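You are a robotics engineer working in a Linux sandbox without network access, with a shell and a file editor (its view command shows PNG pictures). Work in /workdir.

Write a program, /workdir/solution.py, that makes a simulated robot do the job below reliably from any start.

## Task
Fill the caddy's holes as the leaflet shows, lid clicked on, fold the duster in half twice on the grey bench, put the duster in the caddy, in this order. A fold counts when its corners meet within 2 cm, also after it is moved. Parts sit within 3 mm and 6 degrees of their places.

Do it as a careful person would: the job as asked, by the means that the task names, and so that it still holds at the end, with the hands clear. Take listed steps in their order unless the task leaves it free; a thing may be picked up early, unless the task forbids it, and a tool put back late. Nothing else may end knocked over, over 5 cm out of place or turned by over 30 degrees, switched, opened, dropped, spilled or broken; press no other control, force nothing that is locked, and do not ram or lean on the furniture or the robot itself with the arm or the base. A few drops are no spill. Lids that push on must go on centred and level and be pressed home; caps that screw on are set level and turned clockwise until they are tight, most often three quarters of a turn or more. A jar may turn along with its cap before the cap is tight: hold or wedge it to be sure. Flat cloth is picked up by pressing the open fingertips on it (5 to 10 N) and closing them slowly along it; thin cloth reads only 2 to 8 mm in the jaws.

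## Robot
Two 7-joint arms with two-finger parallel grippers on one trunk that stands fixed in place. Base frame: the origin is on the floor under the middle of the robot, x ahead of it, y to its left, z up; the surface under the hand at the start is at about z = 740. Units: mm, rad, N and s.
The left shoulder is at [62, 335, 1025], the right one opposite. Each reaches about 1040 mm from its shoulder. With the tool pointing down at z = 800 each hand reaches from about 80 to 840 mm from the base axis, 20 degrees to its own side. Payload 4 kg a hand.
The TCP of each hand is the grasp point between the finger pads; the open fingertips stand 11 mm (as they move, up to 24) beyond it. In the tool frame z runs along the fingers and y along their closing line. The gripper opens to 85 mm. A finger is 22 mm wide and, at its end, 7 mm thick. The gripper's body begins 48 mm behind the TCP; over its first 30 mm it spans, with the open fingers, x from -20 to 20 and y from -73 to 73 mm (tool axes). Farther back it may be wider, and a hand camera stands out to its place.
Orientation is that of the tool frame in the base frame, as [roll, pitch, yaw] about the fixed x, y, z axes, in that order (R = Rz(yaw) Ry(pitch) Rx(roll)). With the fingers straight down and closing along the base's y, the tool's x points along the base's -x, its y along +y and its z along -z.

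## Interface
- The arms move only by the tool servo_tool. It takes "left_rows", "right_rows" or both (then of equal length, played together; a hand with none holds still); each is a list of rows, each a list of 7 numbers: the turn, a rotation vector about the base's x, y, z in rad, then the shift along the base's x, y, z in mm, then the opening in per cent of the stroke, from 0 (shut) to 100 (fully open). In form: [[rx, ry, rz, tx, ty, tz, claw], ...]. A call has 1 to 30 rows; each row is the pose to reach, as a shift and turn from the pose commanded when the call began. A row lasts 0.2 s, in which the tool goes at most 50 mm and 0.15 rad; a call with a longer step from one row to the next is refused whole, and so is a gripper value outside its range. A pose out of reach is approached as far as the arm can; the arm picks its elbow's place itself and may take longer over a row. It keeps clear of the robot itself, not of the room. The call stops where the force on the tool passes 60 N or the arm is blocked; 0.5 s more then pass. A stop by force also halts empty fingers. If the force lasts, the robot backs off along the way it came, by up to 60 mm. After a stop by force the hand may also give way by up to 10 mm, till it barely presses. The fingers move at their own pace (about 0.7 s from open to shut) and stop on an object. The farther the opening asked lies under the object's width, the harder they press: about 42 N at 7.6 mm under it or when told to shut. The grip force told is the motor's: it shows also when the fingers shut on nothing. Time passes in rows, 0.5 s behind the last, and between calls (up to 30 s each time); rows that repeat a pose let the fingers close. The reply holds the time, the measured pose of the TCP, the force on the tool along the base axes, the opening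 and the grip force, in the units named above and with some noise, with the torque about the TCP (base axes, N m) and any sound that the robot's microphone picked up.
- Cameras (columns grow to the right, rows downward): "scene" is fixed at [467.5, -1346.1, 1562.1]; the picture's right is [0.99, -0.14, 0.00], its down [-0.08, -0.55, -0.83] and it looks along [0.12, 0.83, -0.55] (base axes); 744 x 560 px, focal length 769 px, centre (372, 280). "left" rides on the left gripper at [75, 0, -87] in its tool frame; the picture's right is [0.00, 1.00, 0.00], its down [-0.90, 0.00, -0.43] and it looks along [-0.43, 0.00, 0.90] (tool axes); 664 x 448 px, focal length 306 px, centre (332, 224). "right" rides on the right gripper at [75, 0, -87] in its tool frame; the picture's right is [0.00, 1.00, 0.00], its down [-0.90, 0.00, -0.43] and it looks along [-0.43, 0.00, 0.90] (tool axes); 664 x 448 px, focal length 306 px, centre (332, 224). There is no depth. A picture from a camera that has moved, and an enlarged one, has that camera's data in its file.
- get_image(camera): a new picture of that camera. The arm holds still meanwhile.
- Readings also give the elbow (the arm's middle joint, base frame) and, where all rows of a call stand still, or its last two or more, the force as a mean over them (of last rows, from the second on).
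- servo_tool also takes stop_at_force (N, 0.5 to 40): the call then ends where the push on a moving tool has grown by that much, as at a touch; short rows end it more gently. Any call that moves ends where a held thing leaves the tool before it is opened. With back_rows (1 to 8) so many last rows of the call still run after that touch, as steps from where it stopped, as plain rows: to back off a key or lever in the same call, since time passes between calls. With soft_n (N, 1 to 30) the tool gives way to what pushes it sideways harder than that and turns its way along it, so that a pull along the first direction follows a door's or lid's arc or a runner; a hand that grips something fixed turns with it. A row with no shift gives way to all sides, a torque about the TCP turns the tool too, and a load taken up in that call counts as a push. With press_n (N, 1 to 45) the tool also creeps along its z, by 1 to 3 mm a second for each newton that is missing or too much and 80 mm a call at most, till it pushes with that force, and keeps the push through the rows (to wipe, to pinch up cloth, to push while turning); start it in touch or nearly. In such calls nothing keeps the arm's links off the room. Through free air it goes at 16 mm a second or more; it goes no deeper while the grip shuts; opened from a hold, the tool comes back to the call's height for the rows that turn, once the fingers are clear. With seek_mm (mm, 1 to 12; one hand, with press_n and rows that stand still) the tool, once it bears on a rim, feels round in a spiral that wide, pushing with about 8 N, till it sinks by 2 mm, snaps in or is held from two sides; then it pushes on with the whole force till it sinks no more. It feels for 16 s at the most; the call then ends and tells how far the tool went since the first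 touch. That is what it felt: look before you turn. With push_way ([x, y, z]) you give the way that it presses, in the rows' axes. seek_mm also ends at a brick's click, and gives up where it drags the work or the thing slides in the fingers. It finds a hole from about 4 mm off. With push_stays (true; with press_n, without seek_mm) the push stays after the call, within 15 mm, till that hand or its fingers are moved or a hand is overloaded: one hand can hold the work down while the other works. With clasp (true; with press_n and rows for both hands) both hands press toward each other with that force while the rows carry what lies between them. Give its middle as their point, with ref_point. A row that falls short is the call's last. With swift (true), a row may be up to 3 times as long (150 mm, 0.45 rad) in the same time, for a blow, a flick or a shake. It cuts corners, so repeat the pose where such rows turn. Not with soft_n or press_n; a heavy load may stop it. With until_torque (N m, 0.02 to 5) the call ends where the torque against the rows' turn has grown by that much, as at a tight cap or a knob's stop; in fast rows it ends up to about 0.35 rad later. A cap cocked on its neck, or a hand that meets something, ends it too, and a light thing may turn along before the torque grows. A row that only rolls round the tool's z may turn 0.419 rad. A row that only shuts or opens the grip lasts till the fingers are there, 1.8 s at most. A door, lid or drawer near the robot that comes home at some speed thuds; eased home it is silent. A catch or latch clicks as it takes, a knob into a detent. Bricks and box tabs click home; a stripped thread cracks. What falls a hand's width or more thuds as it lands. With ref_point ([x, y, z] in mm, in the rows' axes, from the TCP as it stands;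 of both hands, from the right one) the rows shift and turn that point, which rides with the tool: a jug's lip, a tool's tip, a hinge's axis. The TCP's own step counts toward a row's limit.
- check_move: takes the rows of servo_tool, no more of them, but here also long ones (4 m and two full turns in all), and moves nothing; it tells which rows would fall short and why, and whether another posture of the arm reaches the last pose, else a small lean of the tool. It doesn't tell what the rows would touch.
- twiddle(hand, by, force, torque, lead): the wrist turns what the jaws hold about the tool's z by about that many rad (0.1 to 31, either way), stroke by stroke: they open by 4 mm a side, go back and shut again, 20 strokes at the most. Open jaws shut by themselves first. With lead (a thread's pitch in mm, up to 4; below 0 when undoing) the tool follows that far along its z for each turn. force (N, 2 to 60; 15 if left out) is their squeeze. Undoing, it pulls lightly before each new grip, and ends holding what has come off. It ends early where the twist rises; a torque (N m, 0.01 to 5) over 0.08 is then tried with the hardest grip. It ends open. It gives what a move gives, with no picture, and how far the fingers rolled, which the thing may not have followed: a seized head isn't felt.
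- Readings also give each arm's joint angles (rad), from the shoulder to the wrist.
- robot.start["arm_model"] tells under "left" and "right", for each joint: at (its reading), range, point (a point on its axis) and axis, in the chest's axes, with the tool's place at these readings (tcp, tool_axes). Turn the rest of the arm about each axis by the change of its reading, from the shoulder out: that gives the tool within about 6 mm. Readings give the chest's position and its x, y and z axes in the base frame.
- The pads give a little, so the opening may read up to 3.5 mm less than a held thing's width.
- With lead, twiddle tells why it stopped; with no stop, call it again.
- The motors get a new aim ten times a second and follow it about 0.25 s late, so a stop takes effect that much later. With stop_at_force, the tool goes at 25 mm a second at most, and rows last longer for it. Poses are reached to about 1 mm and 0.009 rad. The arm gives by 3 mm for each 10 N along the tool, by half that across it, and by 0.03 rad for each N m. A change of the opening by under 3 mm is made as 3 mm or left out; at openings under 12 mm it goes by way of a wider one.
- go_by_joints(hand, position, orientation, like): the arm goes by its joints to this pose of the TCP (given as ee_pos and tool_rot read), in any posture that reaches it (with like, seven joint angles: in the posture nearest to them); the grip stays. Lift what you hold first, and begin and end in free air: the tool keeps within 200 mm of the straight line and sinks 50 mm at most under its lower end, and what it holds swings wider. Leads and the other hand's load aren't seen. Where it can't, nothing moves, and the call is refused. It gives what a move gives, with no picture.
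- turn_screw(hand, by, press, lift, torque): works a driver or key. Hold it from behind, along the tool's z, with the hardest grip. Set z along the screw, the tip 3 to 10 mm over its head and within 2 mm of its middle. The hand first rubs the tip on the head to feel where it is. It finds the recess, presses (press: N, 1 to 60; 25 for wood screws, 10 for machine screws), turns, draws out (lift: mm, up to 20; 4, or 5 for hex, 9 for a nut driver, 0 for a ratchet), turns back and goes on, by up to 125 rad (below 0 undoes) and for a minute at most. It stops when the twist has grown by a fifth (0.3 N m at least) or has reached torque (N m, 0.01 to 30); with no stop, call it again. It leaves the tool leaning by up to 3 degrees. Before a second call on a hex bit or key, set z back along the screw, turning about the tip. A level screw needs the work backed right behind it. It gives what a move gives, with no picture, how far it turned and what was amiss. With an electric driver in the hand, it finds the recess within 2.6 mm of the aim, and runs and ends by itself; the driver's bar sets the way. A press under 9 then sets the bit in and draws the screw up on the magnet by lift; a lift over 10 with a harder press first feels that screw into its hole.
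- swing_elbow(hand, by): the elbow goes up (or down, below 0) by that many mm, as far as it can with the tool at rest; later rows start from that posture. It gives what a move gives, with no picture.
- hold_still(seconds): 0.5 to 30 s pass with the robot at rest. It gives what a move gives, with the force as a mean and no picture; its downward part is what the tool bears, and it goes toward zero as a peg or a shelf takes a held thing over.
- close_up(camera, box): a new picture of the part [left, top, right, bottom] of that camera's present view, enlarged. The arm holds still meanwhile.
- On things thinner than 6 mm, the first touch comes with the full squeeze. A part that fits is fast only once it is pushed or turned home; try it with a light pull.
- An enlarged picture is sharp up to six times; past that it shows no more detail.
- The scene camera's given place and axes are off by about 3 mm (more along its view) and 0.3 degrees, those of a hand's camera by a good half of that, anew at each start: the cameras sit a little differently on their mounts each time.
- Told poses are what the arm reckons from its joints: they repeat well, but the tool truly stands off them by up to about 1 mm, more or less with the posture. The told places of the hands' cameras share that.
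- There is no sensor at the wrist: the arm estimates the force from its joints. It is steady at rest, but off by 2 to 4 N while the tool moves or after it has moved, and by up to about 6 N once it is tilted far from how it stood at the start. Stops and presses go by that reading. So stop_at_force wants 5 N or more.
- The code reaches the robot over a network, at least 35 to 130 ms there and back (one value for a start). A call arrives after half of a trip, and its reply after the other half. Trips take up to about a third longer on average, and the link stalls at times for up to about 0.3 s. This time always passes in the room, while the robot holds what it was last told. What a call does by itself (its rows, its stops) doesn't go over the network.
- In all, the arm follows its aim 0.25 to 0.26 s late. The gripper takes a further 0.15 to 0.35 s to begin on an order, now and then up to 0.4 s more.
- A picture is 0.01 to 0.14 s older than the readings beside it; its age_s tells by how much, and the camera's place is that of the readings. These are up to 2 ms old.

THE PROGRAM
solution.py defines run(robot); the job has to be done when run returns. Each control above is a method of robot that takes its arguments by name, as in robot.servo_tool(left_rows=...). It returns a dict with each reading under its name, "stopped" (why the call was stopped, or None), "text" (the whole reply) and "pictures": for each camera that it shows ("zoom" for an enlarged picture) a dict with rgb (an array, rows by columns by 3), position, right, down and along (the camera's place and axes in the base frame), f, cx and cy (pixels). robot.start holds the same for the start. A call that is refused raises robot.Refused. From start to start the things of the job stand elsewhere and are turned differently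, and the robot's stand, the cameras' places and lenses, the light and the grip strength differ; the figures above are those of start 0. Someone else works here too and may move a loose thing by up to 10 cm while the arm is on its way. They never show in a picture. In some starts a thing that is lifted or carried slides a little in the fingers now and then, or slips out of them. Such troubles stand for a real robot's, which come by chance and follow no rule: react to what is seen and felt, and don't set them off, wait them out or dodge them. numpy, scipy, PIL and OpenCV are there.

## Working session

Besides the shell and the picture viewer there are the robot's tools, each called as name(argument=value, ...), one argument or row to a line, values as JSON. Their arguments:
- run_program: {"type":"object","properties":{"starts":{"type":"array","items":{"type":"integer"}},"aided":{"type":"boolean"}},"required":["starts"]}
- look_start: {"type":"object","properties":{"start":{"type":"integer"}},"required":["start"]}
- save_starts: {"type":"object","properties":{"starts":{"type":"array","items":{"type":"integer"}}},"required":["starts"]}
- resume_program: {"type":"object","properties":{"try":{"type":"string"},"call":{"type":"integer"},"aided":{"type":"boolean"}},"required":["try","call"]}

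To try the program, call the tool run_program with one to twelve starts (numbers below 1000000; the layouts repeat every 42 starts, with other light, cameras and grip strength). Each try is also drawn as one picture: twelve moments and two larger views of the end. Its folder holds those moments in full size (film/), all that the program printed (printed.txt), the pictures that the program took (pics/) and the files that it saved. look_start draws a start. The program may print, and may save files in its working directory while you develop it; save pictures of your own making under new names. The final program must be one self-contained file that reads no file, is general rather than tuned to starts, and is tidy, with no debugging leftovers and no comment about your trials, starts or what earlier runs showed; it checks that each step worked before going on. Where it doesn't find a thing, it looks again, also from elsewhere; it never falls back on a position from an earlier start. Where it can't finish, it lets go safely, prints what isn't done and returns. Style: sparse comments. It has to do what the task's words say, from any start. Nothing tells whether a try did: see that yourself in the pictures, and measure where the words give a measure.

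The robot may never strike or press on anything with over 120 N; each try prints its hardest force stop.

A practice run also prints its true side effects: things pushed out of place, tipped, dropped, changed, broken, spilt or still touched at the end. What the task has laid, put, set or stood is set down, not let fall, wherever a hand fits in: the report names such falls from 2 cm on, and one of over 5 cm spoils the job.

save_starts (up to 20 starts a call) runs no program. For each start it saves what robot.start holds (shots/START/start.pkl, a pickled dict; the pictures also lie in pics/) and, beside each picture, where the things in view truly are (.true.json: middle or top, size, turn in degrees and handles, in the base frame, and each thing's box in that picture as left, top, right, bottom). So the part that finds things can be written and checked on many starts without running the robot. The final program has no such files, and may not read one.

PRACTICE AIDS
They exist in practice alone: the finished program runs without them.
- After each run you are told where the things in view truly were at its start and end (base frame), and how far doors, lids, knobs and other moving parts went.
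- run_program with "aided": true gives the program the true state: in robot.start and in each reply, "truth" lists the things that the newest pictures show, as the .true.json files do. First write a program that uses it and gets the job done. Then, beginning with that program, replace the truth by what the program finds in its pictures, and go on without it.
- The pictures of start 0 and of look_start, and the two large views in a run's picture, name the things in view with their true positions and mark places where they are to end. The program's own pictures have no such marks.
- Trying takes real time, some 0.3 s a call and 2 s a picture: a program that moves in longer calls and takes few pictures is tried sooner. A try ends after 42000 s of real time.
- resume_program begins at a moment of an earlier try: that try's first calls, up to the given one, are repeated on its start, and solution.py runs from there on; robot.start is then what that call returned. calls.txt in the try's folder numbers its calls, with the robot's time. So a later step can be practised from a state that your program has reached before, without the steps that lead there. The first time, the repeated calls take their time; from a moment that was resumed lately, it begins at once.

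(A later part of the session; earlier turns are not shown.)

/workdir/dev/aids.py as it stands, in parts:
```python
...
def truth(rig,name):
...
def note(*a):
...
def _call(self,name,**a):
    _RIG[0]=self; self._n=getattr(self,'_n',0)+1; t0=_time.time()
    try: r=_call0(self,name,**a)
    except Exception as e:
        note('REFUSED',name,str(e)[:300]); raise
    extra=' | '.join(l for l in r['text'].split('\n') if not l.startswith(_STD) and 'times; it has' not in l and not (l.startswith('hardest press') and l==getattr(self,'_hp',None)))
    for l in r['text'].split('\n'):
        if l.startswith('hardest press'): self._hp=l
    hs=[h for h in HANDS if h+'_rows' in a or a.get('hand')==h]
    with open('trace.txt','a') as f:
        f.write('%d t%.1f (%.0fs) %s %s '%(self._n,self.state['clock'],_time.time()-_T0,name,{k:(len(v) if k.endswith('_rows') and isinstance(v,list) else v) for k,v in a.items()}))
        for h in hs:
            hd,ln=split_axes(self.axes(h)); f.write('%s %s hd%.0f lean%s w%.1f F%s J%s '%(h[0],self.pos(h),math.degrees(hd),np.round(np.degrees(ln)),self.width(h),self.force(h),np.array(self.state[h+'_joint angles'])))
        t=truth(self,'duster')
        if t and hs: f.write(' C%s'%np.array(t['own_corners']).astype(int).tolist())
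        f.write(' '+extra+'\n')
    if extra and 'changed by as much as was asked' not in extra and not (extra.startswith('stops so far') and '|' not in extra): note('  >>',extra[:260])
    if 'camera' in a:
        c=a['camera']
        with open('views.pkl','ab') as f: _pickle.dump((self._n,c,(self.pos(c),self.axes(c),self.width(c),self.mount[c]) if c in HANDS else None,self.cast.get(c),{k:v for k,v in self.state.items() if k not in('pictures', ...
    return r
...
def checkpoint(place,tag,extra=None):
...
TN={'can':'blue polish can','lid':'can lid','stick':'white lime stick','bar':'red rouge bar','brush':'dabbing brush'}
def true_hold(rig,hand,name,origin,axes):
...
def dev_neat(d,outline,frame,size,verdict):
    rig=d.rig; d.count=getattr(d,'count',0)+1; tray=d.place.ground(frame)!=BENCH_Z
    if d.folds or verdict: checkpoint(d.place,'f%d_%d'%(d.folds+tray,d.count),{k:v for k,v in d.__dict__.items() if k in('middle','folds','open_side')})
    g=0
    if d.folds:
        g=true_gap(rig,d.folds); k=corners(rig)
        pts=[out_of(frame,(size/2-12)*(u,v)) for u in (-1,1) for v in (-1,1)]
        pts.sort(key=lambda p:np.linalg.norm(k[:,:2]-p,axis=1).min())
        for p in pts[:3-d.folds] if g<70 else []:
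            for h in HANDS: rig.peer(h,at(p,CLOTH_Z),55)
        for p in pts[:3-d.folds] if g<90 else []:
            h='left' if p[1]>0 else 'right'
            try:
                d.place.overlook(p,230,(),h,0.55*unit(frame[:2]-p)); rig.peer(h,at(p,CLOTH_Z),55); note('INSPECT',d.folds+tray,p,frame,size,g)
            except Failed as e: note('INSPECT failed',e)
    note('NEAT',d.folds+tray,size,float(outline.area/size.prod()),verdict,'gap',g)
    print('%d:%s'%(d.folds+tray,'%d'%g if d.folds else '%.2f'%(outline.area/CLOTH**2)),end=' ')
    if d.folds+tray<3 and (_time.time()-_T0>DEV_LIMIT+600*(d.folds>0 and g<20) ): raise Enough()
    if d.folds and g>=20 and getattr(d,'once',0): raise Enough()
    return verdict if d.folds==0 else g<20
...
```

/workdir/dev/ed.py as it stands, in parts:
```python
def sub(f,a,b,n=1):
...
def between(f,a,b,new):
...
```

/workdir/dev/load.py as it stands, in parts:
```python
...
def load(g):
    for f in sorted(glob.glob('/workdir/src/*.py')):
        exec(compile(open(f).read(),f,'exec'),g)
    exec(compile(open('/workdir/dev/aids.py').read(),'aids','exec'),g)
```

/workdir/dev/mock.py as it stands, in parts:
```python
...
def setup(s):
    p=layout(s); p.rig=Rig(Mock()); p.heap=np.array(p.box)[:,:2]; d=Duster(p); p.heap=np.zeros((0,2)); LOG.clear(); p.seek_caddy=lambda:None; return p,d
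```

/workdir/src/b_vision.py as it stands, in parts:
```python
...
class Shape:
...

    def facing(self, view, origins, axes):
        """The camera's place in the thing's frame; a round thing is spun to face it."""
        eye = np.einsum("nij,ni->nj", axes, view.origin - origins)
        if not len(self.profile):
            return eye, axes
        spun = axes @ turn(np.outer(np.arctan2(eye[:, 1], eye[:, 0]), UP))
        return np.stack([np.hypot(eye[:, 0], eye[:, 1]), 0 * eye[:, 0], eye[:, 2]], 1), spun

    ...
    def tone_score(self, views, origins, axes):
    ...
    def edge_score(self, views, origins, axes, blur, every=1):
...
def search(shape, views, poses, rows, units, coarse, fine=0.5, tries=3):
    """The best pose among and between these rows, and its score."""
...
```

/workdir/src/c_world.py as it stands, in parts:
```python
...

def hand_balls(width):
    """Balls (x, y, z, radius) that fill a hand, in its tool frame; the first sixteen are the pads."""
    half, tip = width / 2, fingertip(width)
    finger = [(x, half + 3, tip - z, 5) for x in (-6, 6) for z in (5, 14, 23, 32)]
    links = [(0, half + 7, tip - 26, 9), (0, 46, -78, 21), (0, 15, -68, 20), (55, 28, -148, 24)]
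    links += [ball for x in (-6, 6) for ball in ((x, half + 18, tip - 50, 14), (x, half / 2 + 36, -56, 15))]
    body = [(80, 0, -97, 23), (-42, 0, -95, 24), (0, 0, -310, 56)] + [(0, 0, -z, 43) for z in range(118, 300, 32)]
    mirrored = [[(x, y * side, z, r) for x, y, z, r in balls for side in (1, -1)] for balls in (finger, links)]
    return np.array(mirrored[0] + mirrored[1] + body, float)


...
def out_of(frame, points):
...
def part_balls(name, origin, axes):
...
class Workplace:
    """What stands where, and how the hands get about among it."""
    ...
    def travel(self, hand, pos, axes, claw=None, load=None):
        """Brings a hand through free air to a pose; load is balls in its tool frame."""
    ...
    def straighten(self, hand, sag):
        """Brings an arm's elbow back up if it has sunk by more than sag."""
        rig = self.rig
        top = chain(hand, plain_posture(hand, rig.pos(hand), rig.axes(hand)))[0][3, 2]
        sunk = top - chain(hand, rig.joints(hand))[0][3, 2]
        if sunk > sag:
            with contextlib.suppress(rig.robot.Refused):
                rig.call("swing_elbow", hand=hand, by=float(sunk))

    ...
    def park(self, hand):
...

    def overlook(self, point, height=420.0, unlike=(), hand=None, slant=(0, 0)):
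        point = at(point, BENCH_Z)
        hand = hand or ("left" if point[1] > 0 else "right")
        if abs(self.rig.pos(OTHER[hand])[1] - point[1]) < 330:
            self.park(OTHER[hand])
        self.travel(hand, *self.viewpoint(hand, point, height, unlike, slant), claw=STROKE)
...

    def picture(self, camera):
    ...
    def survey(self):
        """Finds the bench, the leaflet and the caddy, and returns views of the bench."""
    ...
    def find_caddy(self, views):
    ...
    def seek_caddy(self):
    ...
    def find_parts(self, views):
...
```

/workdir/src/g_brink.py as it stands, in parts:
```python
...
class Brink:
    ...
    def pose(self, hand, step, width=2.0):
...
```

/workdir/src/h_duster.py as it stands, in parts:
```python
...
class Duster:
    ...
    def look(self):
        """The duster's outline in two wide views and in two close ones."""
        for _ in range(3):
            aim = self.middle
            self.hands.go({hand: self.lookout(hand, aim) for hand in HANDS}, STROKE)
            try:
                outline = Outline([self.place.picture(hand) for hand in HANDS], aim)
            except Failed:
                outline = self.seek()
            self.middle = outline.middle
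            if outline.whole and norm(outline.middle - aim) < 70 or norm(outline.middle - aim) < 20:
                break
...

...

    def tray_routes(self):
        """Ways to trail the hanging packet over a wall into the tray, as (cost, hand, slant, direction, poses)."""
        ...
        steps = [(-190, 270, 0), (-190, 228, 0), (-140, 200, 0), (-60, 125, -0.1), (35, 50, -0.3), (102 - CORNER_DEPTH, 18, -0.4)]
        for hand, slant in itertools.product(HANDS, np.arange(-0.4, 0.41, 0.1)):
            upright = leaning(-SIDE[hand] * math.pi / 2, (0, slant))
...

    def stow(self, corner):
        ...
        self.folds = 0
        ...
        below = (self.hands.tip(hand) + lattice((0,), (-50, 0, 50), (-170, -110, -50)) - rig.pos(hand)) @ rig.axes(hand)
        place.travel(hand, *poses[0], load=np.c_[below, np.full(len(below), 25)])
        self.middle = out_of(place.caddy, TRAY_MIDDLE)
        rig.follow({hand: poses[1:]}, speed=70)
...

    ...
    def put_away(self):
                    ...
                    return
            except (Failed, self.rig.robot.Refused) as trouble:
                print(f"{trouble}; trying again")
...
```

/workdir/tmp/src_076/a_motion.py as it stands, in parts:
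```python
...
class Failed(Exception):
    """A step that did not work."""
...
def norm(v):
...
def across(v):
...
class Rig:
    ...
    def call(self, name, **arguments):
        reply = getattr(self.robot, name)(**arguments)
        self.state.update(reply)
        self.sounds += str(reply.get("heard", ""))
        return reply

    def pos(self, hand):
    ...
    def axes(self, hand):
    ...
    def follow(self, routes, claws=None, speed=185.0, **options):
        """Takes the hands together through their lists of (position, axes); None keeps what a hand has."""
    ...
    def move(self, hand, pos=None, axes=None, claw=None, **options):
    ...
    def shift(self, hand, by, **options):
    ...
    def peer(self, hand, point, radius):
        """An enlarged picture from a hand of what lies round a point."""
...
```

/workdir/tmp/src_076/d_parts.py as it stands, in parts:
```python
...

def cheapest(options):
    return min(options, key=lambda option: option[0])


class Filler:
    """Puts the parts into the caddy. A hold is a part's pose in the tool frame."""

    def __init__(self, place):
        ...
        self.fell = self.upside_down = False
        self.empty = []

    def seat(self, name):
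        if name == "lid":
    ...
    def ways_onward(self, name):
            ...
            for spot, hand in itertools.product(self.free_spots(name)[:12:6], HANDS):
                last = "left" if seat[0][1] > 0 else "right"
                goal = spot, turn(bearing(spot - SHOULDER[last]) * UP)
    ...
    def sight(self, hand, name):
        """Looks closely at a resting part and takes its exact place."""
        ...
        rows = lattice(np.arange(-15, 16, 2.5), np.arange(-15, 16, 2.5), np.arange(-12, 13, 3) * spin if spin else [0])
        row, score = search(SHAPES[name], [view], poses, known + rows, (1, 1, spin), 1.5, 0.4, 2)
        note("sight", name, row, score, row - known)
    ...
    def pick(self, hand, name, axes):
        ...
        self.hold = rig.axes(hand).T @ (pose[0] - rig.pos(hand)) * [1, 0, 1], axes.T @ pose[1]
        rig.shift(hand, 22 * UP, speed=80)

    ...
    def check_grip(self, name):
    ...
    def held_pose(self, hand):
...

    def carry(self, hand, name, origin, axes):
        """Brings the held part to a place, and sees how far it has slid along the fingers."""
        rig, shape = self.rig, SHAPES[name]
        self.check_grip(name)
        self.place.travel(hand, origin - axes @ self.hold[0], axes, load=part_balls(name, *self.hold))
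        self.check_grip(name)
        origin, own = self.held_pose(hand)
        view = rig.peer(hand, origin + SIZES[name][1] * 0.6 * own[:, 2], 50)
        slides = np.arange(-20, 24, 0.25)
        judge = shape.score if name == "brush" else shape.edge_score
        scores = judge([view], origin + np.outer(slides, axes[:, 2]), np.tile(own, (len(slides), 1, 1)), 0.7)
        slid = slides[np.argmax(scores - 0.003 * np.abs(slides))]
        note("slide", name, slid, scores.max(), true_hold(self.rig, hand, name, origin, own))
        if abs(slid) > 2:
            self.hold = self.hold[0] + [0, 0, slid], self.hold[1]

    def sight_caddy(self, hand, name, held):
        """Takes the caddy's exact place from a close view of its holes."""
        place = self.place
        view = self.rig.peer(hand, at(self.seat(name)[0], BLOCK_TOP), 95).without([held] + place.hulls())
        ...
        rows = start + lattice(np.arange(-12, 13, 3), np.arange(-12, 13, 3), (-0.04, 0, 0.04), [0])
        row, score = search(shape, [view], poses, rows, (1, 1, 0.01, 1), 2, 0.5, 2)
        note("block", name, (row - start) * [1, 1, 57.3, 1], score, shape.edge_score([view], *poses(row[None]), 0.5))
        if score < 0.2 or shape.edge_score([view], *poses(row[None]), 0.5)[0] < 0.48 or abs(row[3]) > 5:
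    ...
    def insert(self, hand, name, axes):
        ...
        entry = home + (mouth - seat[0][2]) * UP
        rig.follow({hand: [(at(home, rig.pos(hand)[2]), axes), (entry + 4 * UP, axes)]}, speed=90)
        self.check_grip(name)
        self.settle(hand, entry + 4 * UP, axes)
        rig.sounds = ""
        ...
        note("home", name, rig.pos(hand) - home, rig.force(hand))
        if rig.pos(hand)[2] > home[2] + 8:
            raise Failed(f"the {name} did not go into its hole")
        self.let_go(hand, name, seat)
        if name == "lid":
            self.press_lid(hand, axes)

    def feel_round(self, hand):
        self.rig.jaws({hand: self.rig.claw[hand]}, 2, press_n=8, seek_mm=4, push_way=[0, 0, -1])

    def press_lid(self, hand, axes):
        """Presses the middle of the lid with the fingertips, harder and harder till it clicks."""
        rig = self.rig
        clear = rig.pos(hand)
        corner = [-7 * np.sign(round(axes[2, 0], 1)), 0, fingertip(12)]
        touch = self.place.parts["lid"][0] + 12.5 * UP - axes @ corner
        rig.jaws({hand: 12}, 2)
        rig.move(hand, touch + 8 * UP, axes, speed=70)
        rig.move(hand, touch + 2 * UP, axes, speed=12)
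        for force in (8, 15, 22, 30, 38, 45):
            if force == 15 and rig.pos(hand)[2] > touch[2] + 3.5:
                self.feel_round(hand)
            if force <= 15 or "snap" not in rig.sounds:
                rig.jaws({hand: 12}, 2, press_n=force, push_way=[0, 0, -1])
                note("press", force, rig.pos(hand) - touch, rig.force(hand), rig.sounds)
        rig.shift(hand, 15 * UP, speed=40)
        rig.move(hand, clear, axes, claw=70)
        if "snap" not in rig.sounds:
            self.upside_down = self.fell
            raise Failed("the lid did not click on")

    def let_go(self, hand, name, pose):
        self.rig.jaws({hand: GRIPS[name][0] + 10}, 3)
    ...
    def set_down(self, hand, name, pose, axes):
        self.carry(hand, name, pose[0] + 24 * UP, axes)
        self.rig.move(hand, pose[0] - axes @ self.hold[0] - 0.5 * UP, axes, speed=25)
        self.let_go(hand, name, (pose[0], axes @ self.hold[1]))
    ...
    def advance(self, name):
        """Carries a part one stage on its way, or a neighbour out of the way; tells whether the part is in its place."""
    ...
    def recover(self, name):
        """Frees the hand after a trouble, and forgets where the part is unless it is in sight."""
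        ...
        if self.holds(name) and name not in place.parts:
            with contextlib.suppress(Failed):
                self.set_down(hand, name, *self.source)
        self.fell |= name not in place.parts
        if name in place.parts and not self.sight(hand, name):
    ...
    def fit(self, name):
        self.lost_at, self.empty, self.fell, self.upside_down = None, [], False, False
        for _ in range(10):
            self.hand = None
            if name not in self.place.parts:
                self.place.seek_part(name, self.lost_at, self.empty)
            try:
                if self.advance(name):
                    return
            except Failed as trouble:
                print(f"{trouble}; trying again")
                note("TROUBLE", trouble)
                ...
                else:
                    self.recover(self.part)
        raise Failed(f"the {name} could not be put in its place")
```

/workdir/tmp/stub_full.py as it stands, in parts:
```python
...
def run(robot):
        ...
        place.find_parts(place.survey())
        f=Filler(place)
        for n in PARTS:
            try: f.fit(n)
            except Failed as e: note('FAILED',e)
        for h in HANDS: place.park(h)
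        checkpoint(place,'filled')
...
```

```bash
cd /workdir && python3 - <<'E'
import sys; sys.path.insert(0,'dev')
from ed import *
sub('a','''        reply = getattr(self.robot, name)(**arguments)
''','''        try:
            reply = getattr(self.robot, name)(**arguments)
        except self.robot.Refused as refusal:
            raise Failed(f"the robot refused {name}") from refusal
''')
sub('dev/aids.py',"str(e)[:300]","str(e.__cause__)[:300]")
sub('c','contextlib.suppress(rig.robot.Refused)','contextlib.suppress(Failed)',9)
sub('h','except (Failed, self.rig.robot.Refused) as','except Failed as')
sub('d','''def cheapest(options):
    return min(options, key=lambda option: option[0])
''','''def cheapest(options):
    best = min(options, key=lambda option: option[0], default=None)
    if best is None:
        raise Failed("the arms have no way to do it")
    return best
''')
sub('b','''    def facing(self, view''','''    def above(self, z):
        """This shape without its edges under a height."""
        shape = copy.copy(self)
        shape.edges = self.edges[self.edges[:, 0, 2] > z]
        return shape

    def facing(self, view''')
between('d','    def carry(self','    def sight_caddy(','''    def carry(self, hand, name, origin, axes):
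        """Brings the held part to a place, and sees how far it has slid down in the fingers."""
        rig, height = self.rig, SIZES[name][1]
        self.check_grip(name)
        load = np.concatenate([part_balls(name, self.hold[0] - sunk * axes[2], self.hold[1]) for sunk in (0, height / 4)])
        self.place.travel(hand, origin - axes @ self.hold[0], axes, load=load)
        self.check_grip(name)
        origin, own = self.held_pose(hand)
        views = [rig.peer(hand, origin + 0.6 * height * own[:, 2], 50)]
        shape, slides = SHAPES[name].above(height - 4), np.arange(-5, 0.55 * height, 0.5)
        poses = origin - np.outer(slides, UP), np.tile(own, (len(slides), 1, 1))
        scores = shape.edge_score(views, *poses, 0.7) * (0.6 + 0.4 * shape.tone_score(views, *poses))
        slid = slides[np.argmax(scores - 0.002 * np.abs(slides) - 0.03 * (np.abs(slides) > 2))]
        note("slide", name, slid, scores.max(), true_hold(self.rig, hand, name, origin, own))
        if abs(slid) > 2:
            self.hold = self.hold[0] - slid * axes[2], self.hold[1]
            rig.shift(hand, slid * UP, speed=60)

''')
sub('d','''        row, score = search(shape, [view], poses, rows, (1, 1, 0.01, 1), 2, 0.5, 2)
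''','''        matches = [search(shape, [view], poses, some, (1, 1, 0.01, 1), 2, 0.5, 2) for some in (start[None], rows)]
        row, score = max(matches, key=lambda match: match[1])
''')
sub('d','''        rig.follow({hand: [(at(home, rig.pos(hand)[2]), axes), (entry + 4 * UP, axes)]}, speed=90)
        self.check_grip(name)
''','''        rig.move(hand, at(home, rig.pos(hand)[2]), axes, speed=90)
        rig.move(hand, entry + 4 * UP, axes, speed=60, stop_at_force=12)
        self.check_grip(name)
        if rig.pos(hand)[2] > entry[2] + 8:
            raise Failed(f"the {name} met something on its way down")
''')
sub('d','''        if rig.pos(hand)[2] > home[2] + 8:
            raise''','''        if rig.pos(hand)[2] > home[2] + (5.5 if name == "lid" else 8):
            self.upside_down = self.fell and name == "lid"
            raise''')
sub('d','''            self.press_lid(hand, axes)

''','''            self.press_lid(hand, axes)
        if not self.is_seated(hand, name) and self.missing([name]):
            raise Failed(f"the {name} does not sit in its place")

    def is_seated(self, hand, name):
        parts, seat = self.place.parts, self.seat(name)
        parts[name] = seat
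        note("seated?", name, tz(self.rig, name))
        if not self.sight(hand, name) or norm(parts[name][0] - seat[0]) > 4:
            del parts[name]
        return name in parts

    def missing(self, names):
        """Those of these parts that a slanting look at the block does not show in their places."""
        place = self.place
        for _ in range(2):
            middle = out_of(place.caddy, HOLES["stick"])
            hand = nearer_hand(middle)
            slant = 0.4 * across(way(place.caddy[2]))
            slant *= math.copysign(1, slant @ (middle - SHOULDER[hand][:2]))
            if not place.find_caddy([place.overlook(middle, 280, slant=slant)]):
                place.seek_caddy()
            elif norm(out_of(place.caddy, HOLES["stick"]) - middle) < 40:
                break
        return [name for name in names if not self.is_seated(hand, name)]

''')
sub('d','''0.5 * UP, axes, speed=25)''','''2 * UP, axes, speed=25, stop_at_force=10)''')
sub('d','''        self.carry(hand, name, pose[0] + 24 * UP, axes)''','''        self.carry(hand, name, pose[0] + 30 * UP, axes)''')
sub('d','rig.shift(hand, 22 * UP, speed=80)','rig.shift(hand, 26 * UP, speed=80)')
sub('d','''search(SHAPES[name], [view], poses, known''','''search(SHAPES[name].above(16 if origin[2] == CADDY_FLOOR else -1), [view], poses, known''')
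sub('c','''        hand = hand or ("left" if point[1] > 0 else "right")
''','''        hand = nearer_hand(point)
''')
sub('c','unlike=(), hand=None, slant','unlike=(), slant')
sub('dev/aids.py','overlook(p,230,(),h,','overlook(p,230,(),')
sub('d','last = "left" if seat[0][1] > 0 else "right"','last = nearer_hand(seat[0])')
sub('c','def hand_balls(','''def nearer_hand(point):
    return "left" if point[1] > 0 else "right"


def hand_balls(''')
sub('d','''        for _ in range(10):
            self.hand = None
''','''        if name == "lid" and "can" not in self.fitted:
            raise Failed("the can is not in its hole")
        for _ in range(14):
            self.hand = None
''')
sub('d','''                if self.advance(name):
                    return
''','''                if self.advance(name):
                    self.fitted.add(name)
                    return
''')
sub('d','''        self.empty = []

''','''        self.empty, self.fitted = [], set()

''')
sub('d','''                    self.recover(self.part)
''','''                    with contextlib.suppress(Failed):
                        self.recover(self.part)
''')
s=open('src/d_parts.py').read()+'''
    def fill(self):
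        """Fits the parts in the leaflet's order, and once more those that are not seen in their places."""
        for _ in range(2):
            for name in PARTS:
                try:
                    if name not in self.fitted:
                        self.fit(name)
                except Failed as trouble:
                    print(trouble)
                    note("FAILED", trouble)
            if self.check():
                return

    def check(self):
        """Looks whether all parts sit in the caddy."""
        self.fitted -= set(self.missing([name for name in PARTS[1:] if name in self.fitted]))
        return len(self.fitted) == len(PARTS)
'''
open('src/d_parts.py','w').write(s)
open('dev/aids.py','a').write('''def tz(rig,name):
    t=truth(rig,TN[name]); return t and (t['centre'][2],t.get('tilt'))
''')
# tray re-sighting
sub('h','def tray_routes(self):','def tray_routes(self, hands=HANDS, slants=np.arange(-0.4, 0.41, 0.1)):')
sub('h','itertools.product(HANDS, np.arange(-0.4, 0.41, 0.1))','itertools.product(hands, slants)')
sub('h','''        place.travel(hand, *poses[0], load=np.c_[below, np.full(len(below), 25)])
''','''        for _ in range(3):
            place.travel(hand, *poses[0], load=np.c_[below, np.full(len(below), 25)])
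            planned = place.caddy
            if not place.find_caddy([place.picture(hand)]):
                place.find_caddy([place.picture("scene")])
            if norm((place.caddy - planned)[:2]) < 6:
                break
            direction, poses = cheapest(self.tray_routes([hand], [slant]))[3:]
''')
sub('dev/mock.py','p.seek_caddy=lambda:None','p.seek_caddy=p.picture=lambda *a:None; p.find_caddy=lambda v:True')
E
cat > tmp/stub_fill.py <<'E'
import os; os.environ['OPENBLAS_NUM_THREADS']='1'
import sys; sys.path.insert(0,'/workdir/dev')
import load; load.load(globals())
def run(robot):
    place=Workplace(Rig(robot)); place.extra=None
    place.find_parts(place.survey())
    f=Filler(place); f.fill()
    for h in HANDS: place.park(h)
    checkpoint(place,'filled'); print(len(f.fitted))
E
python3 - <<'E'
s=open('/workdir/tmp/stub_full.py').read()
s=s.replace('''        f=Filler(place)
        for n in PARTS:
            try: f.fit(n)
            except Failed as e: note('FAILED',e)
''','''        f=Filler(place); f.fill(); print(len(f.fitted),end=' | ')
''')
open('/workdir/tmp/stub_full.py','w').write(s)
E
cp tmp/stub_full.py solution.py; python3 tmp/m1.py | grep -v " ok "; python3 tmp/m1.py | sed 's/.* w\[//' | awk '{printf "%s ", $4}'
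```

```text
0.3] 0.8] 0.8] 0.6] 0.7] 0.5] 0.5] 0. 0.6] 0.3] 0.5] 0.9] 0.3] 0.2] 0.6] 0.4] 0.4] 1. 0.5] 0. 0.5] 0.3] 0.4] 0.9] 0.6] 0.6] 0.7] 0. 0.4] 0.1] 0.9] 0. 0.5] 0.5] 0.5] 0.7] 0.3] 0.4] 1. 0.5] 0.3] 0.4] 
```

```bash
cd /workdir && for r in 076_start0 076_start3 076_start12 070_start1; do tail -1 runs/$r/trace.txt | cut -c1-30; done; sed -i 's/^DEV_LIMIT=.*/DEV_LIMIT=3300/' dev/aids.py
```

```text
252 t525.8 (1127s) close_up {'
376 t775.3 (2235s) close_up {'
313 t653.1 (1750s) close_up {'
508 t1033.1 (2782s) close_up {
```

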